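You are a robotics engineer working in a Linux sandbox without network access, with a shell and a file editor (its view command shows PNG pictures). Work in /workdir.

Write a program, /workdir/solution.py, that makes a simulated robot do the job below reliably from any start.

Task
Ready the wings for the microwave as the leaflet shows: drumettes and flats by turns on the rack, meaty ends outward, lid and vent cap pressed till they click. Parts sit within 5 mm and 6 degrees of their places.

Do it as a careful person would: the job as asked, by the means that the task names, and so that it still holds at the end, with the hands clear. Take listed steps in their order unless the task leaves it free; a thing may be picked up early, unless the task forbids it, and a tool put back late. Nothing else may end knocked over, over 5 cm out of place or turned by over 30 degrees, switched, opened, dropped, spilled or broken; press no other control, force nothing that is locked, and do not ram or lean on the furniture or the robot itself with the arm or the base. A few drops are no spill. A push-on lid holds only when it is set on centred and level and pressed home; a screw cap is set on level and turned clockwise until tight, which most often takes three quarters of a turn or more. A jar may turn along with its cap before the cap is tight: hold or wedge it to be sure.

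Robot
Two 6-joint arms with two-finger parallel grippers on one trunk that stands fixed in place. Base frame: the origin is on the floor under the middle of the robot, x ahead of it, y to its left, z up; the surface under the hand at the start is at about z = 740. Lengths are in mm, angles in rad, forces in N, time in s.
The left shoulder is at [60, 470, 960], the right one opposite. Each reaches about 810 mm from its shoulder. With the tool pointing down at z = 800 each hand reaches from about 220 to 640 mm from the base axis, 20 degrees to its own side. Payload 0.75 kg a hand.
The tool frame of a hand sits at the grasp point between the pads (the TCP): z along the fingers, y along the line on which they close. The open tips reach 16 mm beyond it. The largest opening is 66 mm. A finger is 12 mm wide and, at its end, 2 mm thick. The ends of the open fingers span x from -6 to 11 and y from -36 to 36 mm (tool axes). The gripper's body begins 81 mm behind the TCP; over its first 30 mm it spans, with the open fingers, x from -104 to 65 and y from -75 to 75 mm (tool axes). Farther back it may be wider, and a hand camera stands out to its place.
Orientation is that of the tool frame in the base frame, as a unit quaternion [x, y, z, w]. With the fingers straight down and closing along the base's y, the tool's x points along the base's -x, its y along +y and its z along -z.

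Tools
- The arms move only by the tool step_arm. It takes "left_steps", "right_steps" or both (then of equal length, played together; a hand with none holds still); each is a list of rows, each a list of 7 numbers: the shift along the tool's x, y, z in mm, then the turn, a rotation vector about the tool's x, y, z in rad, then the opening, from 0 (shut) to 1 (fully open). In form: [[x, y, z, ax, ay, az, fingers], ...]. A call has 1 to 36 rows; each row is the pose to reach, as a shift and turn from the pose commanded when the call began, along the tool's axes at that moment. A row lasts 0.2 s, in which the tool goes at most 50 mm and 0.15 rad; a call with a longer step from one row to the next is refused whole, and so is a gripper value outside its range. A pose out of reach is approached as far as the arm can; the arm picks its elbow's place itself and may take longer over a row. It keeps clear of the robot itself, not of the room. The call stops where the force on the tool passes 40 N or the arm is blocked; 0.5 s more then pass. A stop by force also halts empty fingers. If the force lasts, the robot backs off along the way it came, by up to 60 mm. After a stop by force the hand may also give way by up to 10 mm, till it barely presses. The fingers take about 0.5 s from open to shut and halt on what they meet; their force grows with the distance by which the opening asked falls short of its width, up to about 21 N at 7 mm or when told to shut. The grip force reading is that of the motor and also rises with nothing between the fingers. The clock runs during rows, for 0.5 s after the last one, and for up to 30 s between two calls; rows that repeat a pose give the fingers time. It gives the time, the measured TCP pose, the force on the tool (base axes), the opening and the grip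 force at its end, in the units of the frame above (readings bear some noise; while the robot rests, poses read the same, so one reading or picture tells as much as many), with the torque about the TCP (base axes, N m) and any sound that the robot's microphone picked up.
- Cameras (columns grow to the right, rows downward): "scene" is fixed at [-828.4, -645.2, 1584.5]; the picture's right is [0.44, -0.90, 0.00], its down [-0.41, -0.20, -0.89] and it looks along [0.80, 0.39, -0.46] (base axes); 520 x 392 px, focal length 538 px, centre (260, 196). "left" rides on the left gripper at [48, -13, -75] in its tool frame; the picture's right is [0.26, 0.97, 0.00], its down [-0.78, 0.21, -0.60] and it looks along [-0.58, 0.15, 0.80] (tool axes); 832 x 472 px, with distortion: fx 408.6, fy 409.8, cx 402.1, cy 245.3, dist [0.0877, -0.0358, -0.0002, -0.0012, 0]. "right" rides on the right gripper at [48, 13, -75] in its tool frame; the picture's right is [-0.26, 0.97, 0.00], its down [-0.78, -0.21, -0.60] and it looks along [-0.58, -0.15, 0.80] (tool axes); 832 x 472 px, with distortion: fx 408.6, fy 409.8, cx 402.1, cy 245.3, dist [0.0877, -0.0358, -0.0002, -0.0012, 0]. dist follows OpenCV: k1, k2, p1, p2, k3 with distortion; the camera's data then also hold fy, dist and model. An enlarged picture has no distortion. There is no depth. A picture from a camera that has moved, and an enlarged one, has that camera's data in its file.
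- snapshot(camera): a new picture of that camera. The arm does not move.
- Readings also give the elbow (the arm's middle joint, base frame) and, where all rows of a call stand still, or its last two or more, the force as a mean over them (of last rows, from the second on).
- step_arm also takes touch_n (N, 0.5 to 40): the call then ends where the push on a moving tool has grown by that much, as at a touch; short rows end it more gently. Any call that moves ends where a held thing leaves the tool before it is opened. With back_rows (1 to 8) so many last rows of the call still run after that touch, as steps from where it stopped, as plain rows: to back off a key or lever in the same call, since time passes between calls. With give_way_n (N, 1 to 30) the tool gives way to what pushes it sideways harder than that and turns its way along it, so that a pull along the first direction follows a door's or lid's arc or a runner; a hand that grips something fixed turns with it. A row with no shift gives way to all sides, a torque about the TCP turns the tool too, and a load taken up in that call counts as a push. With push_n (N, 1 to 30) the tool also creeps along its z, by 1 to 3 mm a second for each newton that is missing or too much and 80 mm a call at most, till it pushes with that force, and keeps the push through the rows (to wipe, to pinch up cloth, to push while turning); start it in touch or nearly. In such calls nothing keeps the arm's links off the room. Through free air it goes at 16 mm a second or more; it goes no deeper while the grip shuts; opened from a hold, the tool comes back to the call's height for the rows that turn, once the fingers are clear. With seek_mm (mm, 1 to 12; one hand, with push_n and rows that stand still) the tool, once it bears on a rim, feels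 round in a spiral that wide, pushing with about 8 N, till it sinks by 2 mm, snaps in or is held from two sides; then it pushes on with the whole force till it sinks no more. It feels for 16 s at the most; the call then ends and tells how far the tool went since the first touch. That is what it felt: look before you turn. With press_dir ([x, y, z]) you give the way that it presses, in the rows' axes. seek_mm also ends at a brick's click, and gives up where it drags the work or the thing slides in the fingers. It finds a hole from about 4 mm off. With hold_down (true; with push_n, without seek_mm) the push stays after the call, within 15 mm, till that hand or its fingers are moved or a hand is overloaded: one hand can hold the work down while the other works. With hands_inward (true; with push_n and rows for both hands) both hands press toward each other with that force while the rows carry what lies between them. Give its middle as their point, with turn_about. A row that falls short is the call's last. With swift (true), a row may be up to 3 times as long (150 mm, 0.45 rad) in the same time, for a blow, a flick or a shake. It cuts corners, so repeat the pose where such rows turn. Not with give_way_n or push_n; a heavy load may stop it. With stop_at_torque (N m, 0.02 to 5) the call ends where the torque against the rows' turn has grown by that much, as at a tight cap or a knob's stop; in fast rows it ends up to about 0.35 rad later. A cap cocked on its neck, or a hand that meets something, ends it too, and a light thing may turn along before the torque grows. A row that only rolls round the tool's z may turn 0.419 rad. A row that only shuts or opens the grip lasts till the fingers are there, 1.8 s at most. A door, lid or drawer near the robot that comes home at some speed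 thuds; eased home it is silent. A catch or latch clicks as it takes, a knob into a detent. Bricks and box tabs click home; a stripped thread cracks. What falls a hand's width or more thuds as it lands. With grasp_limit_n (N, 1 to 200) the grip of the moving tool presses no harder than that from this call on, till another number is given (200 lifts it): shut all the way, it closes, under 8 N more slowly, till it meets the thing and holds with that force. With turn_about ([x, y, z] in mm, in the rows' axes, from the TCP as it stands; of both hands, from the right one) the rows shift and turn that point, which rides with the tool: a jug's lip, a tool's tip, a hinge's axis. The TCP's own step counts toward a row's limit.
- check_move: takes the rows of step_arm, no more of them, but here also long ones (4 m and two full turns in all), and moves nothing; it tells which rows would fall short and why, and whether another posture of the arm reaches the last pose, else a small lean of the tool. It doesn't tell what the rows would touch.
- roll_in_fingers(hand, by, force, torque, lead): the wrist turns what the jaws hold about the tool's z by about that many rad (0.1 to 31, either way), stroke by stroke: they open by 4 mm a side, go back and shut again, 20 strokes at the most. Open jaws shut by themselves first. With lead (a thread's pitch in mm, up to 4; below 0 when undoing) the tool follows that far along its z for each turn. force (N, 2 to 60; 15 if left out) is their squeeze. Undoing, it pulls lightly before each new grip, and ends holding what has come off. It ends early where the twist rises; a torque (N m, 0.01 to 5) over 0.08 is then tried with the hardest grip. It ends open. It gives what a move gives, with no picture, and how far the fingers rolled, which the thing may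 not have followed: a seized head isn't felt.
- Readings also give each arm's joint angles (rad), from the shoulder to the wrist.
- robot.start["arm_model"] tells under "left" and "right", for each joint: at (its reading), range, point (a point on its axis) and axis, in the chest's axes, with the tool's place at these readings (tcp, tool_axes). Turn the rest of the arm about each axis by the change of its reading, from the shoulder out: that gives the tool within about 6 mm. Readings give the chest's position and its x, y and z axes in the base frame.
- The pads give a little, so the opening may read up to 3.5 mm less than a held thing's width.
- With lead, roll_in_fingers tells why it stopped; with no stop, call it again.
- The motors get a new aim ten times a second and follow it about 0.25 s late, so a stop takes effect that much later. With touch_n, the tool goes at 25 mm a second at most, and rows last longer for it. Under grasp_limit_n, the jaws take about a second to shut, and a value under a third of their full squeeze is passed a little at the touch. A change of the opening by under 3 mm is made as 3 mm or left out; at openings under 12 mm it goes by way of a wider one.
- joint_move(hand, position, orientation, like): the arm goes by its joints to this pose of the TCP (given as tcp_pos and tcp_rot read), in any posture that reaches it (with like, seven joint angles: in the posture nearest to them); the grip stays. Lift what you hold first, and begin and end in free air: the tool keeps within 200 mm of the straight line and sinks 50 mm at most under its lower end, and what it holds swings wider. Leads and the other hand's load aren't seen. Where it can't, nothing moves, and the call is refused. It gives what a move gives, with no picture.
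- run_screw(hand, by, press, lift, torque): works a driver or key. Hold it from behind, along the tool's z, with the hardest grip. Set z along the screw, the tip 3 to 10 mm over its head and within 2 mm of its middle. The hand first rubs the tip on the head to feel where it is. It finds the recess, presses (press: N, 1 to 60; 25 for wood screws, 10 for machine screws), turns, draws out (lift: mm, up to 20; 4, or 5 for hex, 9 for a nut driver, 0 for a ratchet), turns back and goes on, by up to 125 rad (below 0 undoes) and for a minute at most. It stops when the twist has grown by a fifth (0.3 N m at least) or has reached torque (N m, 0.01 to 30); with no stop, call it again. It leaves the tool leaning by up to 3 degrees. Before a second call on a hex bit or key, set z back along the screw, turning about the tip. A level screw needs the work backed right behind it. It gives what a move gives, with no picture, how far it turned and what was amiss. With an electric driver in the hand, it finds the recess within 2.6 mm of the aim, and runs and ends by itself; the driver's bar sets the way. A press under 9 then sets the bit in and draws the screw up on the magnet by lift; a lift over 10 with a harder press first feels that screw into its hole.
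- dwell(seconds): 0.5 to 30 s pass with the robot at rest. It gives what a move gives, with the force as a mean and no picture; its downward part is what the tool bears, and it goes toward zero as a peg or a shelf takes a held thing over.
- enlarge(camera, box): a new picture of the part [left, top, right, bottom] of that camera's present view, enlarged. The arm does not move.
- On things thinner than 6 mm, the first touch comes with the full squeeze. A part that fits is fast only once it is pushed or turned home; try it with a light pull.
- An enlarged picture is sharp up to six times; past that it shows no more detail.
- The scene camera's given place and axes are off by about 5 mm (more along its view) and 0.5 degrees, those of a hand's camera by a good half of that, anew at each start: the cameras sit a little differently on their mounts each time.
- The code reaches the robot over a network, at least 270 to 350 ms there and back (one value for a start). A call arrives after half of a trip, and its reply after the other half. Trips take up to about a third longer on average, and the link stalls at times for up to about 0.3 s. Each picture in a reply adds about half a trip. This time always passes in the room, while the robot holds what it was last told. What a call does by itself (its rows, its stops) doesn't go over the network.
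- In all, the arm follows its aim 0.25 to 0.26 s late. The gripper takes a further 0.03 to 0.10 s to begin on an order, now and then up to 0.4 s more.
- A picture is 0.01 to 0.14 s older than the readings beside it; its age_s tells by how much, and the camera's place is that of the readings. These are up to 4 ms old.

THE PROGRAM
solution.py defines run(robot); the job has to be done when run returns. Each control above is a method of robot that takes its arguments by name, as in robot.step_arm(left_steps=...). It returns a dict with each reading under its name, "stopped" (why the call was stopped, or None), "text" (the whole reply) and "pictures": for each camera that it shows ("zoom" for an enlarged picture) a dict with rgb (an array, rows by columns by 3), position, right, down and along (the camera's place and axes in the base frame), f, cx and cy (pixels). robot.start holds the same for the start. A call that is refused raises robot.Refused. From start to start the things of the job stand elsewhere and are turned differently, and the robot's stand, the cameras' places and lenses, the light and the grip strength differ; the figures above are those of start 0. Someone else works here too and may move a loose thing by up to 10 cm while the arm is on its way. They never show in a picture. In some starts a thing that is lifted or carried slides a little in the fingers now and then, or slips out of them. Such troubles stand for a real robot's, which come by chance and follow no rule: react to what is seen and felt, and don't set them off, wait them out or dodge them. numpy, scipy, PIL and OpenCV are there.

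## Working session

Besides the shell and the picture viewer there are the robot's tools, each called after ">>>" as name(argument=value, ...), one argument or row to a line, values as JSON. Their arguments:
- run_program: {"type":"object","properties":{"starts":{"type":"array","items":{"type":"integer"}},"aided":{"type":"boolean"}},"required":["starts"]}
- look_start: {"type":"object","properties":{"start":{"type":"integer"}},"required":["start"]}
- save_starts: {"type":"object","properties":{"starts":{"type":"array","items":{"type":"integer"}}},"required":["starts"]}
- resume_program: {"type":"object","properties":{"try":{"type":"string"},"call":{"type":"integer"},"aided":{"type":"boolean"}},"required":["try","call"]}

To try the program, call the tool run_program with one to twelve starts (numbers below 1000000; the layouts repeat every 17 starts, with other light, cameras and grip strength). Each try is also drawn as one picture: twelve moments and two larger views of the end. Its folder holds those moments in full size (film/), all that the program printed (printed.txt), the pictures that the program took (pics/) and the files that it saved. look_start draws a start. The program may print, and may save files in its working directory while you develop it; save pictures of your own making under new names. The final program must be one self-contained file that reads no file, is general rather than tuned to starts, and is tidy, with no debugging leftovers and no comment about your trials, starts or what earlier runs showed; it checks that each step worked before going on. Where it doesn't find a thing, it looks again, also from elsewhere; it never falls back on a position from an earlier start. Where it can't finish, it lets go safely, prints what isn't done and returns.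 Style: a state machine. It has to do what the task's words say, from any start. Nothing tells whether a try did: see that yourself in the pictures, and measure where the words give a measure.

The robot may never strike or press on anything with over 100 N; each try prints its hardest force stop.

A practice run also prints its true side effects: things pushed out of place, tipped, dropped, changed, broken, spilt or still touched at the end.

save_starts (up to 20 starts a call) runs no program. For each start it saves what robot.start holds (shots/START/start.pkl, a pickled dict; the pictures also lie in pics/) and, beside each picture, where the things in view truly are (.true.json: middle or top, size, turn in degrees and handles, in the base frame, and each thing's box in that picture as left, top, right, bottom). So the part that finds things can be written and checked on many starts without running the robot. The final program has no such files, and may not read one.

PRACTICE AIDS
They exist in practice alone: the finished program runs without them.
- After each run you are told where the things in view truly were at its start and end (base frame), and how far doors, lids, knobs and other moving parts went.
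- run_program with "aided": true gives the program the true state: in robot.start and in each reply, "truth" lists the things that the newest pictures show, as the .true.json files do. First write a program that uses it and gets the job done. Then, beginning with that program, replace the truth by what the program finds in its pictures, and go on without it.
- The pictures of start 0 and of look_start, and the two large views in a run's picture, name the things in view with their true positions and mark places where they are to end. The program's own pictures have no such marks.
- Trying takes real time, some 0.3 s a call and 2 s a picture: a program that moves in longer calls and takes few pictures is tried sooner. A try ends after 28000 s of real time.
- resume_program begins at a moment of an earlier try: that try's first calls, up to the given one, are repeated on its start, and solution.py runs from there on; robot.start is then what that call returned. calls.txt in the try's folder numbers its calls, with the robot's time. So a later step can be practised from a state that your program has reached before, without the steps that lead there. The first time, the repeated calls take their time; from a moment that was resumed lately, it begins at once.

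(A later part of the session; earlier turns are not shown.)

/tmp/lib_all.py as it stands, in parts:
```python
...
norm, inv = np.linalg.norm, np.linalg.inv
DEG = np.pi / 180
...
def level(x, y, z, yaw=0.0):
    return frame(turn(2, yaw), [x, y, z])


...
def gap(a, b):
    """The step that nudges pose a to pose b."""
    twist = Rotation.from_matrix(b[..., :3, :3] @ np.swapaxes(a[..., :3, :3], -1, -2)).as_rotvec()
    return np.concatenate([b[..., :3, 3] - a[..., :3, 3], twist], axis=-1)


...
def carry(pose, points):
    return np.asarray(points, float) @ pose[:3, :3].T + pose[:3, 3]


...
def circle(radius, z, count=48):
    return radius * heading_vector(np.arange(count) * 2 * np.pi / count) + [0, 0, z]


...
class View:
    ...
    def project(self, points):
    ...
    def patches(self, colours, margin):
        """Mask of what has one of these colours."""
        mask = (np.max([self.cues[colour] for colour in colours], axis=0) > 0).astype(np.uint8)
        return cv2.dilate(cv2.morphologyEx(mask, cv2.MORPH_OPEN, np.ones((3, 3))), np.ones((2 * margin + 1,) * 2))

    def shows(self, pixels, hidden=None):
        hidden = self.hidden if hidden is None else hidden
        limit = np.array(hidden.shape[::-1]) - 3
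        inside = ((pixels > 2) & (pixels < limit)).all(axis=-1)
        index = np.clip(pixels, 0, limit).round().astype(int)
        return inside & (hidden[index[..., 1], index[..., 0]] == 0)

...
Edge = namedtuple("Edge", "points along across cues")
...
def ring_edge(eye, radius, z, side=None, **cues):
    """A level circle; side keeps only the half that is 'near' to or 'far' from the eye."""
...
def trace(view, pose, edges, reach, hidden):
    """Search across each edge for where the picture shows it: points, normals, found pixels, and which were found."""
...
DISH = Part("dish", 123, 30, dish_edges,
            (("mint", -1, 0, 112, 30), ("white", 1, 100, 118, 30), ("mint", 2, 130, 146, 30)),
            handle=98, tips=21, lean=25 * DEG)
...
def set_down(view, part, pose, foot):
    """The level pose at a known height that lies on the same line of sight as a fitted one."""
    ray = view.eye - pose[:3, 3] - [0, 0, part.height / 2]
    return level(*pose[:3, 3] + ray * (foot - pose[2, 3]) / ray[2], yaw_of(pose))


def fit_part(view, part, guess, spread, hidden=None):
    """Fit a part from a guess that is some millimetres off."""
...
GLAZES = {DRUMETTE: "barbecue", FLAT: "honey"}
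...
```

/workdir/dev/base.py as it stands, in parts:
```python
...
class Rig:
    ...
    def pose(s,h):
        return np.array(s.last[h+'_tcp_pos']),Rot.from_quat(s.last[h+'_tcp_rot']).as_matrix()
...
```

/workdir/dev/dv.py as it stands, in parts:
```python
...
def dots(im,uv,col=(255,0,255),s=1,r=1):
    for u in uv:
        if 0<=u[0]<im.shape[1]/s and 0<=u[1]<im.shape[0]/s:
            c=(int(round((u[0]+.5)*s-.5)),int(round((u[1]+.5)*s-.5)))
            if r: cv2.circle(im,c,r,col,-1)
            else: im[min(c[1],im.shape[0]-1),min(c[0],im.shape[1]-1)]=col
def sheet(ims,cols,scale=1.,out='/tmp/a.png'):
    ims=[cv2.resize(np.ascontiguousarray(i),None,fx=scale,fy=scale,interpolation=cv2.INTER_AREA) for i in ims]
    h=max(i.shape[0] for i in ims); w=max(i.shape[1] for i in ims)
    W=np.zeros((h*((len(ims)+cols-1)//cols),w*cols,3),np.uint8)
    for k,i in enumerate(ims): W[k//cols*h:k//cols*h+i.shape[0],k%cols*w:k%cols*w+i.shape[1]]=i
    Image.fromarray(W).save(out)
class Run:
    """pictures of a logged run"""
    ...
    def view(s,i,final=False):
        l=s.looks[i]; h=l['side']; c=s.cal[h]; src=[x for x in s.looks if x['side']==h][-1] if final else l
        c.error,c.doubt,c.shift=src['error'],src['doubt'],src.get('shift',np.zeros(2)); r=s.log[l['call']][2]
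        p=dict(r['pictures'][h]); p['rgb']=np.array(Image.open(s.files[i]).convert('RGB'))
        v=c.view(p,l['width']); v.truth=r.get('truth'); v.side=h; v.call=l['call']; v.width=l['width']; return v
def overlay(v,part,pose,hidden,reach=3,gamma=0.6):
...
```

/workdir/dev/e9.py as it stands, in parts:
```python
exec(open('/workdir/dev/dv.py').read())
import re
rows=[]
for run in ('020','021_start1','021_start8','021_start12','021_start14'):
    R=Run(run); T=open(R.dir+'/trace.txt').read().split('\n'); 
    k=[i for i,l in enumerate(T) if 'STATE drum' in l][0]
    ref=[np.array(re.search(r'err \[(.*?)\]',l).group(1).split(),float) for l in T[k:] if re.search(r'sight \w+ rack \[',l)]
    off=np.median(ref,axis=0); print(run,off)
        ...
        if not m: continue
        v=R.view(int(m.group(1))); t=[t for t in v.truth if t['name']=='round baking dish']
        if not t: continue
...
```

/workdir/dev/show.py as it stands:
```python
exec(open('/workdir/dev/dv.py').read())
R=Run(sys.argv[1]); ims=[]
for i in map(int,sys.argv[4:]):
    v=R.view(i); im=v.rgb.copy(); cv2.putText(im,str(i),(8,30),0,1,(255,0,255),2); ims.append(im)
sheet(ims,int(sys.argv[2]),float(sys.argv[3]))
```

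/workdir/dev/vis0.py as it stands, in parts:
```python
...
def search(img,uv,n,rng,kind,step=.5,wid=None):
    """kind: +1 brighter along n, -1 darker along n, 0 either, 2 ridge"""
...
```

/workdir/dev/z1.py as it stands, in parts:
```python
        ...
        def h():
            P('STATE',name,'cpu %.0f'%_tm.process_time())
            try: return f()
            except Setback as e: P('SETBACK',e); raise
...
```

View /tmp/a.png

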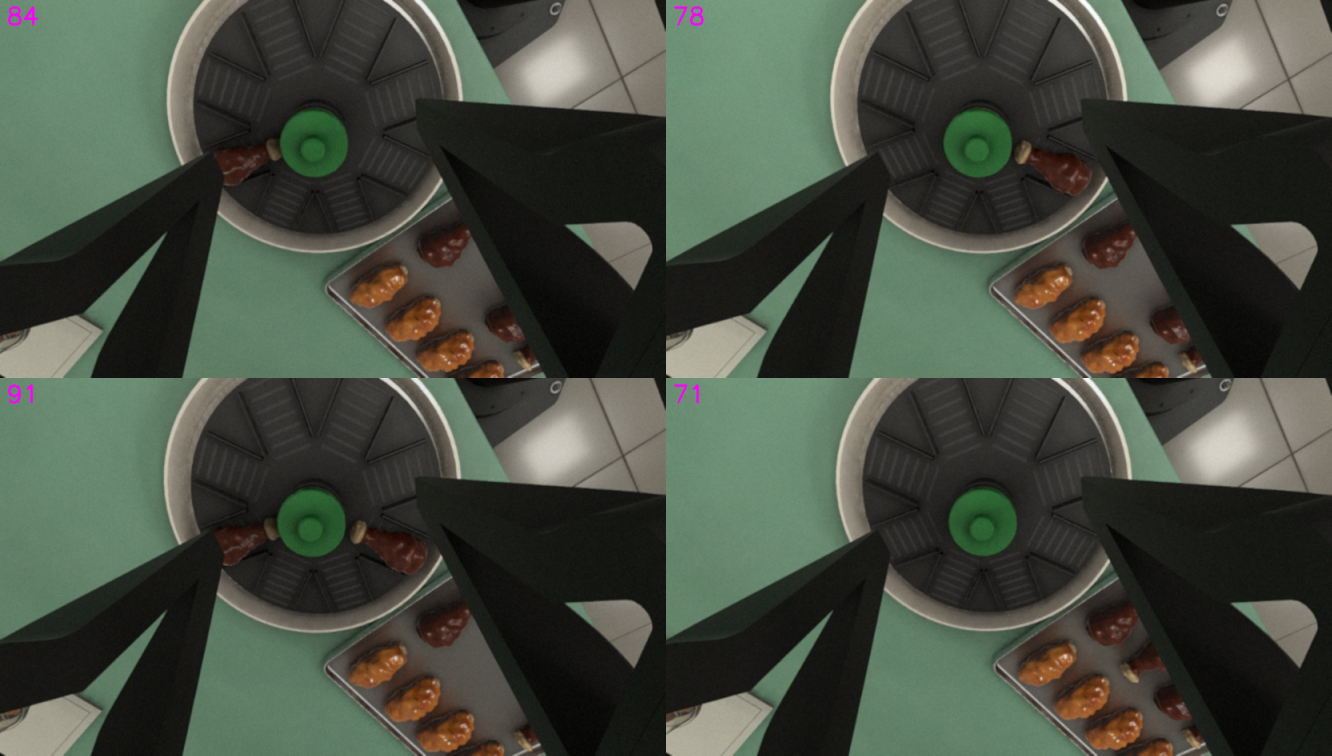

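```bash
cd /workdir && grep -n "" runs/021_start8/trace.txt | awk -F: '$0 ~ /L1(19|2[0-3]|4[0-9]|5[0-4]) /' | cut -c1-200
```

```text
262:550 L119   sight right rack [446.6 -43.5 745. ] err [-7.4  9.5  0. ] yaw 1.2 tilt 0.0/0 0.71/222
263:550 L119   sight right dish [450.2 -42.2 740. ] err [-6.8  8.8  0. ] yaw -12.6 tilt 0.0/0 0.99/89
264:550 L119   sight right lid [446.2 -43.9 790. ] err [-6.8  9.1  0. ] yaw 4.8 tilt 0.0/0 0.83/55
265:550 L119   wing drumette [515.2 -51.  749. ] err [-6.8 11.   0. ] yaw 1.6 tilt 0.0/0 sure 0.37
266:550 L119   wing drumette [452.8  24.5 749. ] err [-9.2  8.5  0. ] yaw 0.8 tilt 0.0/0 sure 0.42
267:550 L119   wing drumette [378.1 -38.3 749. ] err [-6.9  6.7  0. ] yaw 0.4 tilt 0.0/0 sure 0.38
268:550 L119   wing drumette [ 439.5 -114.5  749. ] err [-5.5  9.5  0. ] yaw 0.5 tilt 0.0/0 sure 0.38
269:550 L119   wing flat [489.2 -99.5 749. ] err [-6.8 10.5  0. ] yaw 1.1 tilt 0.0/0 sure 0.15
270:555 L120   wing flat [525.2 231.9 744. ] err [-5.8  8.9  0. ] yaw -0.9 tilt 0.0/0 sure 0.40
271:555 L120   wing flat [524.7 295.8 744. ] err [-5.3  8.8  0. ] yaw -1.1 tilt 0.0/0 sure 0.36
272:559 L121 SETBACK the flat is no longer where it was
273:559 L121 STATE flats on the rack cpu 38
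274:565 L122   sight right rack None 0.39/125 0.48/150
275:568 L123   sight right rack [446.7 -43.5 745. ] err [-7.3  9.5  0. ] yaw 1.1 tilt 0.0/0 0.80/264
276:568 L123   sight right dish [450.1 -42.1 740. ] err [-6.9  8.9  0. ] yaw -12.6 tilt 0.0/0 1.00/90
277:568 L123   sight right lid [446.5 -43.9 790. ] err [-6.5  9.1  0. ] yaw 4.8 tilt 0.0/0 0.85/58
278:568 L123   wing drumette [515.5 -50.9 749. ] err [-6.5 11.1  0. ] yaw -0.3 tilt 0.0/0 sure 0.55
279:568 L123   wing drumette [453.1  25.4 749. ] err [-8.9  9.4  0. ] yaw 0.5 tilt 0.0/0 sure 0.41
280:568 L123   wing drumette [378. -38. 749.] err [-7.  7.  0.] yaw 0.8 tilt 0.0/0 sure 0.45
281:568 L123   wing drumette [ 439.2 -113.5  749. ] err [-5.8 10.5  0. ] yaw 0.7 tilt 0.0/0 sure 0.41
351:645 L140   wing drumette [377.4 -35.2 749. ] err [-7.6  7.8  0. ] yaw 1.3 tilt 0.0/0 sure 0.43
352:645 L140 approach right drumette tool [363. -34. 776.] lean 0 q [ 0.96  1.05  1.01 -0.08  1.09  1.04]
353:652 L140  reached [ 0.92  0.5   0.4   0.31 -0.01 -0.23]
354:655 L141   held drumette [-13.2  -0.4  27.2] [377.4 -35.1 749. ] err [-7.6  7.9  0. ] yaw 0.7 tilt 0.0/0 0.67/34 0.69/35 w 33.3
355:658 L142   held drumette [-13.2  -0.4  27.2] [374.6 -33.8 779.5] err [-7.4  8.2  0.5] yaw 0.9 tilt 0.5/1 0.63/32 0.67/35 w 33.3
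356:658 L142   sight right dish None 0.51/35
357:658 L142   sight right rack None 0.49/58
358:658 L142   sight right lid [446.2 -41.7 790. ] err [-6.8  9.3  0. ] yaw 5.8 tilt 0.0/0 0.63/27
359:660 L143   held drumette [-13.2  -0.4  27.2] [375.4 -33.1 761.4] err [-7.6  7.9  1.4] yaw 0.9 tilt 0.2/0 0.65/33 0.75/39 w 33.3
360:660 L143   sight right dish None 0.46/29
361:660 L143   sight right rack None 0.46/38
362:660 L143   sight right lid [445.5 -41.9 790. ] err [-7.5  9.1  0. ] yaw 5.8 tilt 0.0/0 0.83/19
363:665 L144   held drumette [-13.2  -0.4  27.2] [375.7 -32.6 749.3] err [-7.3  7.4  0.3] yaw -0.2 tilt 0.7/1 0.63/32 0.76/39 w 33.3
364:665 L144  lowered True [ 0.35  0.06  0.33 -0.59  0.31 -0.09] q [ 0.97  1.07  0.98 -0.08  1.11  1.08] F [3.9, 5.2, 0.4]
365:668 L144 MOVED drumette corrections 1
366:668 L144 STATE flats on the rack cpu 50
367:672 L145   sight right rack [446.  -41.2 745. ] err [-7.   8.8  0. ] yaw 0.9 tilt 0.0/0 0.61/170
368:672 L145   sight right dish [450.3 -42.1 740. ] err [-6.7  8.9  0. ] yaw -12.6 tilt 0.0/0 0.99/89
369:672 L145   sight right lid [445.9 -41.6 790. ] err [-7.1  9.4  0. ] yaw 5.8 tilt 0.0/0 0.81/54
370:672 L145   wing drumette [514.3 -50.6 749. ] err [-7.7 11.4  0. ] yaw 1.5 tilt 0.0/0 sure 0.41
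371:672 L145   wing drumette [453.4  26.2 749. ] err [-9.6  8.2  0. ] yaw 1.7 tilt 0.0/0 sure 0.39
372:672 L145   wing drumette [375.8 -33.2 749. ] err [-7.2  7.8  0. ] yaw -0.2 tilt 0.0/0 sure 0.34
373:672 L145   wing flat [391.6 -83.6 749. ] err [-6.4  8.4  0. ] yaw 0.1 tilt 0.0/0 sure 0.56
374:672 L145   wing drumette [ 438.3 -113.   749. ] err [-5.7  9.   0. ] yaw 0.7 tilt 0.0/0 sure 0.56
375:672 L145   wing flat [487.8 -98.4 749. ] err [-7.2 10.6  0. ] yaw 1.3 tilt 0.0/0 sure 0.16
376:672 L145   wing drumette [453.4  26.2 749. ] err [-9.6  8.2  0. ] yaw 1.7 tilt 0.0/0 sure 0.41
377:675 L146   sight right rack [446.  -41.6 745. ] err [-7.   8.4  0. ] yaw 0.8 tilt 0.0/0 0.82/229
378:675 L146   sight right dish [450.1 -42.3 740. ] err [-6.9  8.7  0. ] yaw -12.6 tilt 0.0/0 1.00/91
379:675 L146   sight right lid [446.1 -42.  790. ] err [-6.9  9.   0. ] yaw 5.8 tilt 0.0/0 0.91/62
380:675 L146   wing drumette [514.3 -50.8 749. ] err [-7.7 11.2  0. ] yaw -0.2 tilt 0.0/0 sure 0.42
381:675 L146   wing drumette [453.6  26.2 749. ] err [-9.4  8.2  0. ] yaw 1.1 tilt 0.0/0 sure 0.50
382:675 L146   wing drumette [375.9 -32.9 749. ] err [-7.1  8.1  0. ] yaw -0.2 tilt 0.0/0 sure 0.54
383:675 L146   wing flat [391.1 -84.  749. ] err [-6.9  8.   0. ] yaw 0.7 tilt 0.0/0 sure 0.14
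384:675 L146   wing drumette [ 437.9 -112.3  749. ] err [-6.1  9.7  0. ] yaw 0.8 tilt 0.0/0 sure 0.41
385:680 L147   wing flat [525.5 232.1 744. ] err [-5.5  9.1  0. ] yaw -0.8 tilt 0.0/0 sure 0.32
386:684 L148   wing flat [525.2 232.4 744. ] err [-5.8  9.4  0. ] yaw -1.1 tilt 0.0/0 sure 0.20
387:684 L148 approach left flat tool [523. 232. 772.] lean 5 q [-0.51  1.01  1.1   0.08  0.97 -0.57]
388:690 L148  reached [-0.35  0.06  0.78 -0.14  0.04  0.43]
389:693 L149   held flat [-0.8 -0.5 28.5] [526.  231.1 744.1] err [-6.   9.1  0.1] yaw -1.0 tilt 0.1/0 0.76/34 0.76/35 w 32.2
390:694 L149   !! stopped in row 10 (left hand): the held thing left the tool; the commanded pose is now the measured one
391:694 L149 SETBACK the left arm stopped: stopped in row 10 (left hand): the held thing left the tool; the commanded pose is now the measured one
392:698 L149 STATE flats on the rack cpu 53
393:704 L150   sight right rack [446.1 -41.3 745. ] err [-6.9  8.7  0. ] yaw 0.9 tilt 0.0/0 0.52/141 0.72/193
394:704 L150   sight right dish [450.3 -42.2 740. ] err [-6.7  8.8  0. ] yaw -12.6 tilt 0.0/0 1.00/91
395:704 L150   sight right lid [445.9 -41.6 790. ] err [-7.1  9.4  0. ] yaw 5.8 tilt 0.0/0 0.91/61
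396:704 L150   wing drumette [514.6 -50.6 749. ] err [-7.4 11.4  0. ] yaw 1.2 tilt 0.0/0 sure 0.32
397:704 L150   wing drumette [453.7  26.4 749. ] err [-9.3  8.4  0. ] yaw 1.5 tilt 0.0/0 sure 0.34
398:704 L150   wing drumette [376.  -33.2 749. ] err [-7.   7.8  0. ] yaw 0.1 tilt 0.0/0 sure 0.34
399:704 L150   wing flat [391.6 -83.5 749. ] err [-6.4  8.5  0. ] yaw 0.3 tilt 0.0/0 sure 0.51
400:704 L150   wing drumette [ 438.2 -113.   749. ] err [-5.8  9.   0. ] yaw 0.6 tilt 0.0/0 sure 0.59
401:704 L150   wing flat [488.2 -98.5 749. ] err [-6.8 10.5  0. ] yaw 1.2 tilt 0.0/0 sure 0.08
402:709 L151   wing flat [516.3 229.7 744. ] err [-5.7  8.7  0. ] yaw -0.6 tilt 0.0/0 sure 0.43
403:709 L151   wing flat [526.  168.1 744. ] err [-7.   9.1  0. ] yaw -1.0 tilt 0.0/0 sure 0.28
404:713 L152   wing flat [516.1 230.  744. ] err [-5.9  9.   0. ] yaw -1.0 tilt 0.0/0 sure 0.37
405:713 L152 approach left flat tool [513. 230. 772.] lean 5 q [-0.52  0.99  1.14  0.08  0.95 -0.59]
406:716 L152  reached [-0.06 -0.3   0.33 -0.66 -0.55 -0.15]
407:719 L153   held flat [ 0.1 -0.6 25.7] [514.7 231.6 744. ] err [-6.3  9.6 -0. ] yaw -1.3 tilt 0.0/0 0.80/36 0.80/36 w 32.2
408:724 L154   held flat [ 0.1 -0.6 25.7] [401.9  15.3 783. ] err [-8.1 10.3  0. ] yaw -1.1 tilt 0.2/0 0.84/37 0.91/41 w 32.2
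409:724 L154   sight left dish [448.8 -40.  740. ] err [-8.2 11.   0. ] yaw -12.6 tilt 0.0/0 0.79/63
```

```bash
cd /workdir && python3 dev/show.py 021_start8 3 0.55 120 121 122 142 143 148 149 150 151
```

```text
(no output)
```

View /tmp/a.png

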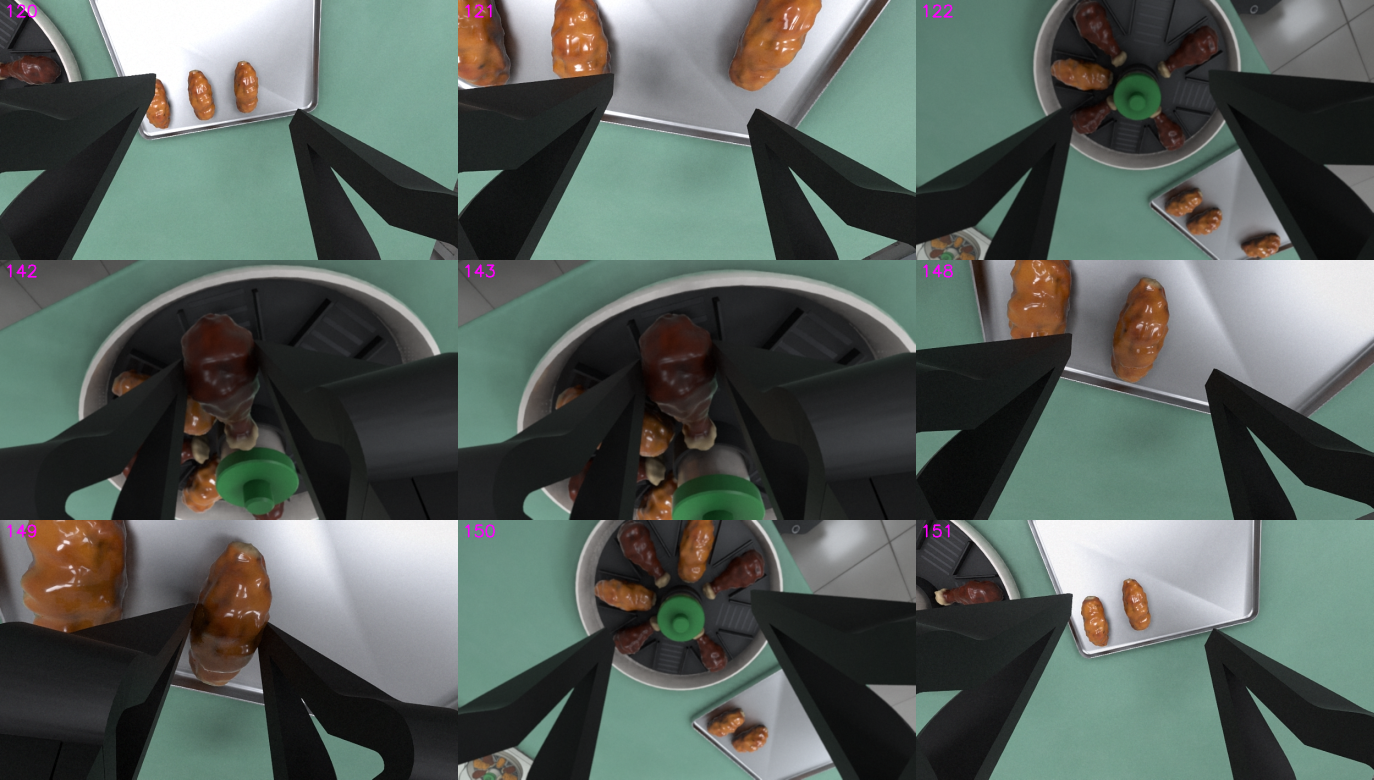

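```bash
cd /workdir && cat > dev/e10.py <<'E'
exec(open('/workdir/dev/dv.py').read())
ims=[]
for run,i,off in (('021_start8',142,(-6.8,8.9)),('021_start8',154,(-6.8,8.9)),('021_start14',75,(1.3,2.5)),('021_start14',95,(1.3,2.5))):
    R=Run(run); v=R.view(i); t=[t for t in v.truth if t['name']=='round baking dish'][0]
    p=level(*(np.array(t['centre'][:2])+off),740); hid=v.hidden|v.patches(GLAZES.values(),6)
    f=fit_part(v,DISH,p,[6,6,1.5,.008,.008,.05],hid); print(run,i,v.side,f.share,f.count,gap(p,f.pose)/[1,1,1,DEG,DEG,DEG])
    im=overlay(v,DISH,f.pose,hid); dots(im,v.project(carry(p,circle(123,30,200))),(255,0,255),r=0); ims.append(im)
sheet(ims,2,1)
E
python3 dev/e10.py
```

```text
021_start8 142 right 0.582089552238806 39 [-1.05  0.33 -1.68 -0.23 -0.38  0.  ]
021_start8 154 left 0.8048780487804879 66 [-1.22  1.88 -0.23 -0.39 -0.31 -0.04]
021_start14 75 left 0.6222222222222222 28 [-0.55  1.42 -2.5  -0.46 -0.01  0.07]
021_start14 95 right 1.0 32 [ 0.31 -0.16 -0.4   0.02 -0.   -0.  ]
```

View /tmp/a.png

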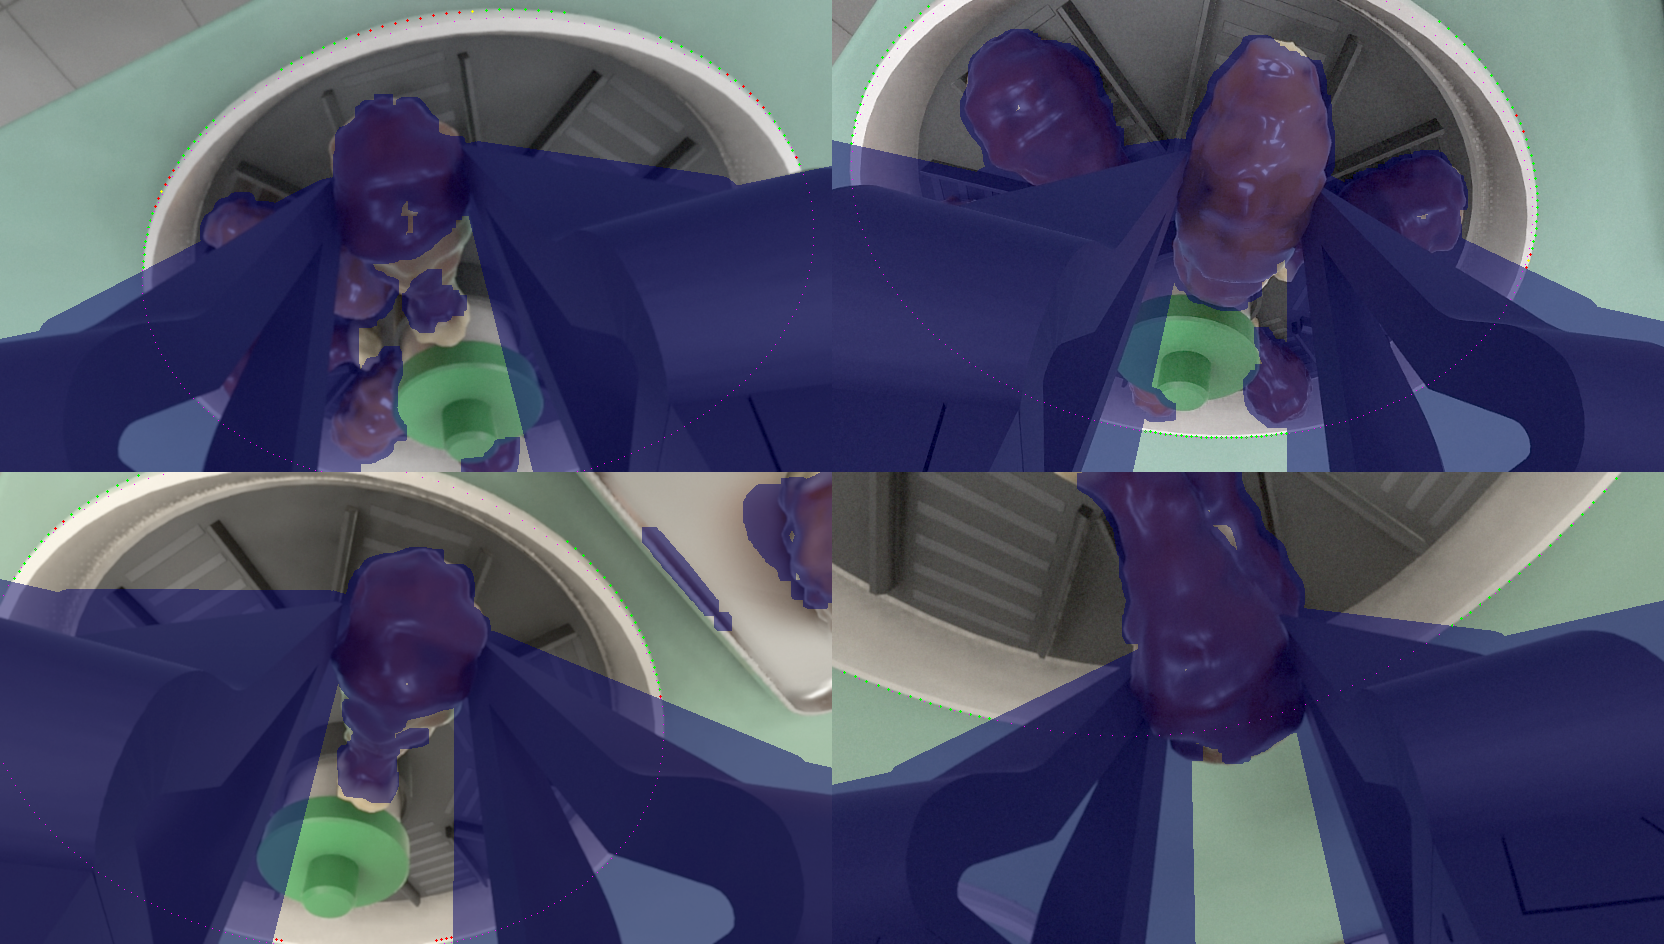

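```bash
cd /workdir && cat > dev/e11.py <<'E'
exec(open('/workdir/dev/dv.py').read())
import re
rows=[]; best=[]
for run in ('020','021_start1','021_start8','021_start12','021_start14'):
    R=Run(run); T=open(R.dir+'/trace.txt').read().split('\n')
    for l in T:
        m=re.match(r'\d+ L(\d+)\s+sight (\w+) dish \[',l)
        if not m: continue
        v=R.view(int(m.group(1)),True); t=[t for t in v.truth if t['name']=='round baking dish']
        if not t: continue
        p=level(*(np.array(t[0]['centre'][:2])),740); eye=carry(inv(p),v.eye)
        e=ring_edge(eye,123,30,'near',green=1); px=v.project(carry(p,e.points)); ok=v.shows(px)
        if ok.sum()>5:
            ray=e.points-eye; ang=np.degrees(np.arctan2((ray*e.across).sum(1),-ray[:,2])); k=np.argmin(np.where(ok,ang,99))
            best.append((ang[k],run,int(m.group(1)),px[k],norm(ray[k]),v.rgb))
best.sort(key=lambda b:b[0]); ims=[]
for b in best[:40:4]+best[40:60:10]:
    print(b[:5]); x,y=np.clip(b[3].astype(int),[60,45],[772,427]); ims.append(cv2.resize(b[5][y-45:y+45,x-60:x+60],None,fx=3,fy=3,interpolation=cv2.INTER_CUBIC))
sheet(ims,4,1)
E
python3 dev/e11.py; python3 dev/e9.py
```

```text
(np.float64(-51.88970046431181), '021_start12', 11, array([423.79, 107.38]), np.float64(281.7738751768052))
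(np.float64(-49.927232184299044), '021_start8', 11, array([398.62,  90.67]), np.float64(266.25533644410564))
(np.float64(-44.82956358128503), '021_start8', 14, array([383.13,  97.76]), np.float64(290.63025659348665))
(np.float64(-44.164226296016096), '021_start12', 14, array([403.05,  86.69]), np.float64(280.8243313508715))
(np.float64(-43.61148815148202), '021_start12', 12, array([362.49,  79.77]), np.float64(275.16456994944775))
(np.float64(-40.348762048354494), '020', 38, array([399.79,  53.9 ]), np.float64(349.84306952794026))
(np.float64(-38.33238990046717), '021_start8', 37, array([375.71,  94.08]), np.float64(358.0071995908864))
(np.float64(-37.59901148213738), '021_start14', 43, array([387.87,  85.36]), np.float64(358.4837053640385))
(np.float64(-31.26640168082575), '021_start14', 17, array([431.57,  61.13]), np.float64(295.89173487388706))
(np.float64(-29.314216099984133), '020', 17, array([344.61,  31.08]), np.float64(291.5322040729842))
(np.float64(-18.95995786716678), '021_start14', 30, array([384.68,  37.72]), np.float64(137.2421369605836))
(np.float64(-14.324232877498103), '021_start12', 64, array([425.98,  67.13]), np.float64(141.2232093697317))
020 [ 4.55 -6.7   0.  ]
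021_start1 [ 1.25 -1.75  0.  ]
021_start8 [-7.35  9.1   0.  ]
021_start12 [ 2.2 -9.   0. ]
021_start14 [0.9 2.  0. ]
close -40        -            -            -            -     
close -32        -            -            -            -     
close -24        -            -            -            -     
close -16     2.2(  25)       -        -0.1(  64)    1.3(  82)
close -8     2.1(  70)    0.3(  21)    0.6( 147)    1.1( 250)
close 0     1.0(  66)    0.7( 261)    0.4( 163)    0.2( 374)
close 8     0.7(  43)    0.1( 221)    0.1( 155)    0.1( 647)
close 16     0.6(  10)    0.0( 213)    0.5( 160)   -0.1( 662)
close 24     0.9(  19)    0.4( 115)    2.1( 103)   -0.1( 440)
close 32     0.8(  92)   -0.0( 144)    0.3(  90)   -0.1( 206)
close 40    -0.3( 135)   -0.5( 174)   -0.0( 150)   -0.4(  87)
close 48    -0.7(  33)    0.2(  16)   -0.1(  88)    0.0(  59)
close 56        -            -         0.3(  15)    0.6(  42)
close 64        -            -        -2.2( 248)   -0.4( 153)
far   -40        -            -            -            -     
far   -32        -            -            -            -     
far   -24        -            -            -            -     
far   -16        -            -            -            -     
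far   -8        -            -            -            -     
far   0        -         1.1(  41)       -        -0.1(  16)
far   8    -0.3(  50)    0.5( 259)   -0.3( 183)    0.0( 638)
far   16    -0.3(  64)    0.5( 164)    0.2( 376)    0.2( 713)
far   24     0.3( 102)    0.5(  76)    0.1( 996)    0.3( 439)
far   32     0.6( 127)   -0.4( 161)    0.0( 238)   -0.0(1195)
far   40        -        -0.3( 526)       -        -0.1( 823)
far   48        -            -            -            -     
far   56        -            -            -            -     
far   64        -            -            -            -     
```

View /tmp/a.png

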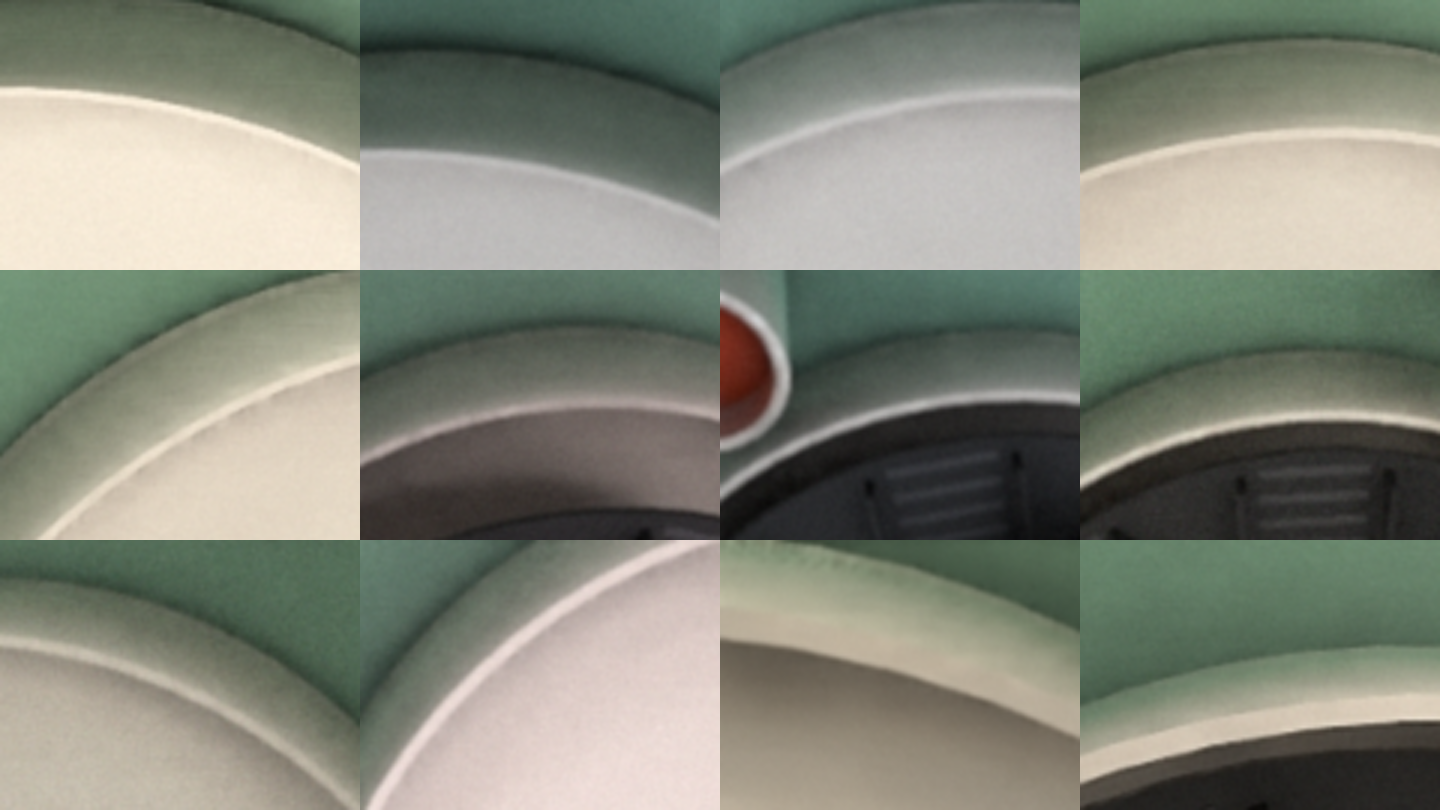

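```bash
cd /workdir && cat > dev/e12.py <<'E'
exec(open('/workdir/dev/dv.py').read())
import re
def part_of(e,eye,lo,hi):
    f=(e.across*(eye-e.points)).sum(1)/norm(eye-e.points,axis=1); k=(f>lo)&(f<hi); return Edge(e.points[k],e.along[k],e.across[k],e.cues)
V={'old':DISH.edges,
 'inner':lambda eye:[ring_edge(eye,123,30,'far',green=1),ring_edge(eye,120,30,'near',grey=1)],
 'inner+outer':lambda eye:[ring_edge(eye,123,30,'far',green=1),ring_edge(eye,120,30,'near',grey=1),part_of(ring_edge(eye,123,30,'near',grey=-1),eye,.3,2)],
 'split':lambda eye:[ring_edge(eye,123,30,'far',green=1),part_of(ring_edge(eye,120,30,None,grey=1),eye,-.05,.3),part_of(ring_edge(eye,123,30,'near',grey=-1),eye,.3,2)],
 'split2':lambda eye:[part_of(ring_edge(eye,123,30,None,green=1),eye,-2,-.05),part_of(ring_edge(eye,120,30,None,grey=1),eye,-.05,.4),part_of(ring_edge(eye,123,30,'near',grey=-1),eye,.3,2)],
 }
res={k:[] for k in V}; rng=np.random.default_rng(0)
for run in ('020','021_start1','021_start8','021_start12','021_start14'):
    R=Run(run); T=open(R.dir+'/trace.txt').read().split('\n')
    k=[i for i,l in enumerate(T) if 'STATE drum' in l][0]
    ref=[np.array(re.search(r'err \[(.*?)\]',l).group(1).split(),float) for l in T[k:] if re.search(r'sight \w+ rack \[',l)]
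    off=np.median(ref,axis=0); seen=set()
    for n,l in enumerate(T):
        m=re.match(r'\d+ L(\d+)\s+sight (\w+) dish',l)
        if not m or m.group(1) in seen: continue
        seen.add(m.group(1))
        v=R.view(int(m.group(1)),True); t=[t for t in v.truth if t['name']=='round baking dish']
        if not t: continue
        p=level(*(np.array(t[0]['centre'][:2])+off[:2]),740); hid=v.hidden|v.patches(GLAZES.values(),6)
        g=level(*rng.normal(0,2,2),0)@p
        for name,ed in V.items():
            DISH.edges=ed; f=fit_part(v,DISH,g,[6,6,1.5,.008,.008,.05],hid)
            res[name].append((f.share,*gap(p,set_down(v,DISH,f.pose,740))[:2],f.pose[2,3]-740,v.width<60,n>k,v.side=='left'))
for name,r in res.items():
    r=np.array(r,float)
    for lab,m in (('early',(r[:,5]==0)),('free',(r[:,4]==0)&(r[:,5]==1)),('heldL',(r[:,4]==1)&(r[:,5]==1)&(r[:,6]==1)),('heldR',(r[:,4]==1)&(r[:,5]==1)&(r[:,6]==0))):
        x=r[m]; print('%-12s %-6s n%3d share %s  err %s z %s'%(name,lab,len(x),np.percentile(x[:,0],[0,10,50]),np.percentile(norm(x[:,1:3],axis=1),[50,90,100]),np.percentile(x[:,3],[10,50,90])))
E
python3 dev/e12.py
```

```text
old          early  n 93 share [0.4  0.73 0.96]  err [1.74 3.3  4.81] z [-0.11  0.48  1.06]
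old          free   n 82 share [0.94 0.97 0.99]  err [0.59 1.1  1.4 ] z [0.12 0.34 0.56]
old          heldL  n 72 share [0.11 0.51 0.82]  err [1.73 4.29 6.07] z [-1.47 -0.35  0.28]
old          heldR  n 50 share [0.22 0.63 0.96]  err [0.94 1.48 4.6 ] z [-0.83 -0.32 -0.08]
inner        early  n 93 share [0.46 0.77 0.95]  err [1.61 3.31 4.81] z [-0.24  0.4   0.87]
inner        free   n 82 share [0.94 0.97 0.99]  err [0.59 1.1  1.4 ] z [0.12 0.34 0.56]
inner        heldL  n 72 share [0.22 0.64 0.8 ]  err [1.2  3.42 9.41] z [-0.78 -0.07  0.76]
inner        heldR  n 50 share [0.23 0.75 0.95]  err [0.91 1.32 4.28] z [-0.47 -0.33 -0.08]
inner+outer  early  n 93 share [0.41 0.76 0.95]  err [1.71 3.31 4.81] z [-0.17  0.43  0.87]
inner+outer  free   n 82 share [0.94 0.97 0.99]  err [0.59 1.1  1.4 ] z [0.12 0.34 0.56]
inner+outer  heldL  n 72 share [0.22 0.64 0.8 ]  err [1.2  3.42 9.41] z [-0.7  -0.07  0.76]
inner+outer  heldR  n 50 share [0.23 0.75 0.95]  err [0.91 1.32 4.28] z [-0.47 -0.33 -0.08]
split        early  n 93 share [0.41 0.74 0.92]  err [1.68 3.34 4.48] z [-0.2   0.38  0.97]
split        free   n 82 share [0.94 0.97 0.99]  err [0.59 1.1  1.4 ] z [0.12 0.34 0.56]
split        heldL  n 72 share [0.12 0.58 0.82]  err [1.05 3.45 6.69] z [-0.49 -0.04  0.68]
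split        heldR  n 50 share [0.19 0.74 0.95]  err [0.91 1.32 4.94] z [-0.52 -0.32 -0.1 ]
split2       early  n 93 share [0.44 0.75 0.93]  err [1.68 3.38 4.51] z [-0.28  0.29  0.98]
split2       free   n 82 share [0.94 0.97 0.99]  err [0.59 1.1  1.4 ] z [0.12 0.34 0.56]
split2       heldL  n 72 share [0.16 0.56 0.88]  err [1.01 3.6  6.58] z [-0.49 -0.04  0.65]
split2       heldR  n 50 share [0.17 0.8  0.95]  err [0.91 1.32 4.52] z [-0.53 -0.33 -0.1 ]
```

```bash
cd /workdir && cat > dev/e13.py <<'E'
exec(open('/workdir/dev/dv.py').read())
import re
def part_of(e,eye,lo,hi):
    f=(e.across*(eye-e.points)).sum(1)/norm(eye-e.points,axis=1); k=(f>lo)&(f<hi); return Edge(e.points[k],e.along[k],e.across[k],e.cues)
V={'old':DISH.edges,
 'inner':lambda eye:[ring_edge(eye,123,30,'far',green=1),ring_edge(eye,120,30,'near',grey=1)],
 'innerall':lambda eye:[ring_edge(eye,123,30,'far',green=1),ring_edge(eye,120,30,None,grey=1)],
 'innerlight':lambda eye:[ring_edge(eye,123,30,'far',green=1),ring_edge(eye,120,30,'near',light=1)],
 'split2':lambda eye:[part_of(ring_edge(eye,123,30,None,green=1),eye,-2,-.05),part_of(ring_edge(eye,120,30,None,grey=1),eye,-.05,2)],
 'split3':lambda eye:[part_of(ring_edge(eye,123,30,None,green=1),eye,-2,0),part_of(ring_edge(eye,120,30,None,grey=1),eye,-.2,2)],
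 'split3g':lambda eye:[part_of(ring_edge(eye,123,30,None,green=1,greenness=.5),eye,-2,0),part_of(ring_edge(eye,120,30,None,light=1),eye,-.2,2)],
 }
res={k:[] for k in V}; rng=np.random.default_rng(0); bad=[]
for run in ('020','021_start1','021_start8','021_start12','021_start14'):
    R=Run(run); T=open(R.dir+'/trace.txt').read().split('\n')
    for n,l in enumerate(T):
        m=re.match(r'\d+ L(\d+)\s+sight (\w+) dish',l); h=re.match(r'\d+ L(\d+)\s+held (drumette|flat).* err \[(.*?)\] yaw (\S+)',T[n-1])
        if not m or not h or abs(float(h.group(4)))>3: continue
        off=np.array(h.group(3).split(),float)
        if abs(off[2])>3 and abs(off[2])<10: continue
        if abs(off[2])>10:
            continue
        v=R.view(int(m.group(1))); t=[t for t in v.truth if t['name']=='round baking dish']
        if not t: continue
        p=level(*(np.array(t[0]['centre'][:2])+off[:2]),740); hid=v.hidden|v.patches(GLAZES.values(),8)
        g=level(*rng.normal(0,1.5,2),0)@p
        for name,ed in V.items():
            DISH.edges=ed; f=fit_part(v,DISH,g,[6,6,1.5,.008,.008,.05],hid)
            res[name].append((f.share,*gap(p,set_down(v,DISH,f.pose,740))[:2],f.pose[2,3]-740,v.side=='left'))
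            if name=='split3' and f.share<.7: bad.append(overlay(v,DISH,f.pose,hid)); print(run,m.group(1),res[name][-1])
for name,r in res.items():
    r=np.array(r,float)
    for lab,m in (('L',r[:,4]==1),('R',r[:,4]==0)):
        x=r[m]; print('%-12s %-6s n%3d share %s  err %s z %s'%(name,lab,len(x),np.percentile(x[:,0],[0,10,50]),np.percentile(norm(x[:,1:3],axis=1),[50,90,100]),np.percentile(x[:,3],[10,50,90])))
sheet(bad[:6],2,.8)
E
python3 dev/e13.py
```

```text
021_start1 66 (0.6585365853658537, np.float64(0.5341685093343358), np.float64(0.0898421052588887), np.float64(-0.35849973897643395), True)
021_start1 67 (0.5793650793650794, np.float64(0.11685871380109347), np.float64(-0.11502548987500205), np.float64(0.1254321321249563), True)
021_start1 73 (0.5842696629213483, np.float64(-1.116684234613615), np.float64(0.553694632873686), np.float64(-0.49903842000310306), False)
021_start1 79 (0.6136363636363636, np.float64(0.37768648733691634), np.float64(0.08362907157452071), np.float64(-0.20350269657046738), True)
021_start1 80 (0.5511811023622047, np.float64(1.1478395225965414), np.float64(0.34479585877907226), np.float64(0.6435823945597576), True)
021_start1 93 (0.6388888888888888, np.float64(0.6671807185607577), np.float64(0.842185435895189), np.float64(-0.15134552354345487), True)
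021_start1 101 (0.6870229007633588, np.float64(1.2021038142626708), np.float64(-0.1719476367285111), np.float64(0.04836434064361583), True)
021_start1 102 (0.609375, np.float64(0.7080621182826121), np.float64(0.452969290475032), np.float64(0.11780871837072482), True)
021_start1 122 (0.6896551724137931, np.float64(0.8267758297503178), np.float64(0.13934493602712195), np.float64(0.20317756896872652), True)
021_start8 167 (0.6521739130434783, np.float64(-0.16404600582069406), np.float64(0.12968805651625814), np.float64(0.42443067620672537), True)
021_start12 111 (0.5714285714285714, np.float64(-1.8603578709055455), np.float64(0.28397734442449973), np.float64(0.03717871615219792), False)
021_start12 112 (0.6060606060606061, np.float64(-2.726183766350289), np.float64(0.8257164969527082), np.float64(0.049403140634694864), False)
021_start12 128 (0.6436781609195402, np.float64(2.0011320852189556), np.float64(1.054843496921336), np.float64(0.35200475647286567), True)
021_start12 129 (0.5116279069767442, np.float64(1.3252228955150827), np.float64(1.216859947858353), np.float64(0.26550197394760744), True)
021_start12 142 (0.6746987951807228, np.float64(0.7288345136640828), np.float64(1.8090840676522362), np.float64(0.6349195542710504), True)
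021_start12 169 (0.5882352941176471, np.float64(1.8120651878526814), np.float64(0.7267398881730998), np.float64(-0.1619388231429184), True)
old          L      n 63 share [0.24 0.56 0.83]  err [2.04 3.5  6.31] z [-1.55 -0.34  0.6 ]
old          R      n 37 share [0.51 0.61 0.95]  err [1.6  3.61 4.26] z [-1.71 -0.42 -0.09]
inner        L      n 63 share [0.46 0.65 0.8 ]  err [1.44 2.64 3.9 ] z [-0.56 -0.14  0.67]
inner        R      n 37 share [0.57 0.76 0.94]  err [1.17 3.18 4.26] z [-0.57 -0.4  -0.08]
innerall     L      n 63 share [0.47 0.62 0.8 ]  err [1.16 2.63 3.34] z [-0.38  0.14  0.59]
innerall     R      n 37 share [0.65 0.74 0.9 ]  err [1.34 3.26 4.34] z [-0.53 -0.27 -0.08]
innerlight   L      n 63 share [0.46 0.64 0.8 ]  err [1.44 2.64 3.9 ] z [-0.59 -0.15  0.7 ]
innerlight   R      n 37 share [0.57 0.74 0.94]  err [1.15 3.18 4.26] z [-0.57 -0.4  -0.08]
split2       L      n 63 share [0.56 0.63 0.85]  err [1.24 2.49 3.01] z [-0.37 -0.06  0.55]
split2       R      n 37 share [0.57 0.8  0.94]  err [1.18 3.18 4.26] z [-0.67 -0.39 -0.09]
split3       L      n 63 share [0.51 0.64 0.8 ]  err [1.21 2.38 3.07] z [-0.44 -0.02  0.6 ]
split3       R      n 37 share [0.57 0.74 0.92]  err [1.21 3.19 4.26] z [-0.69 -0.39 -0.1 ]
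split3g      L      n 63 share [0.44 0.64 0.8 ]  err [1.16 2.58 3.33] z [-0.5  -0.16  0.52]
split3g      R      n 37 share [0.58 0.71 0.87]  err [1.26 3.21 4.3 ] z [-0.75 -0.43 -0.11]
```

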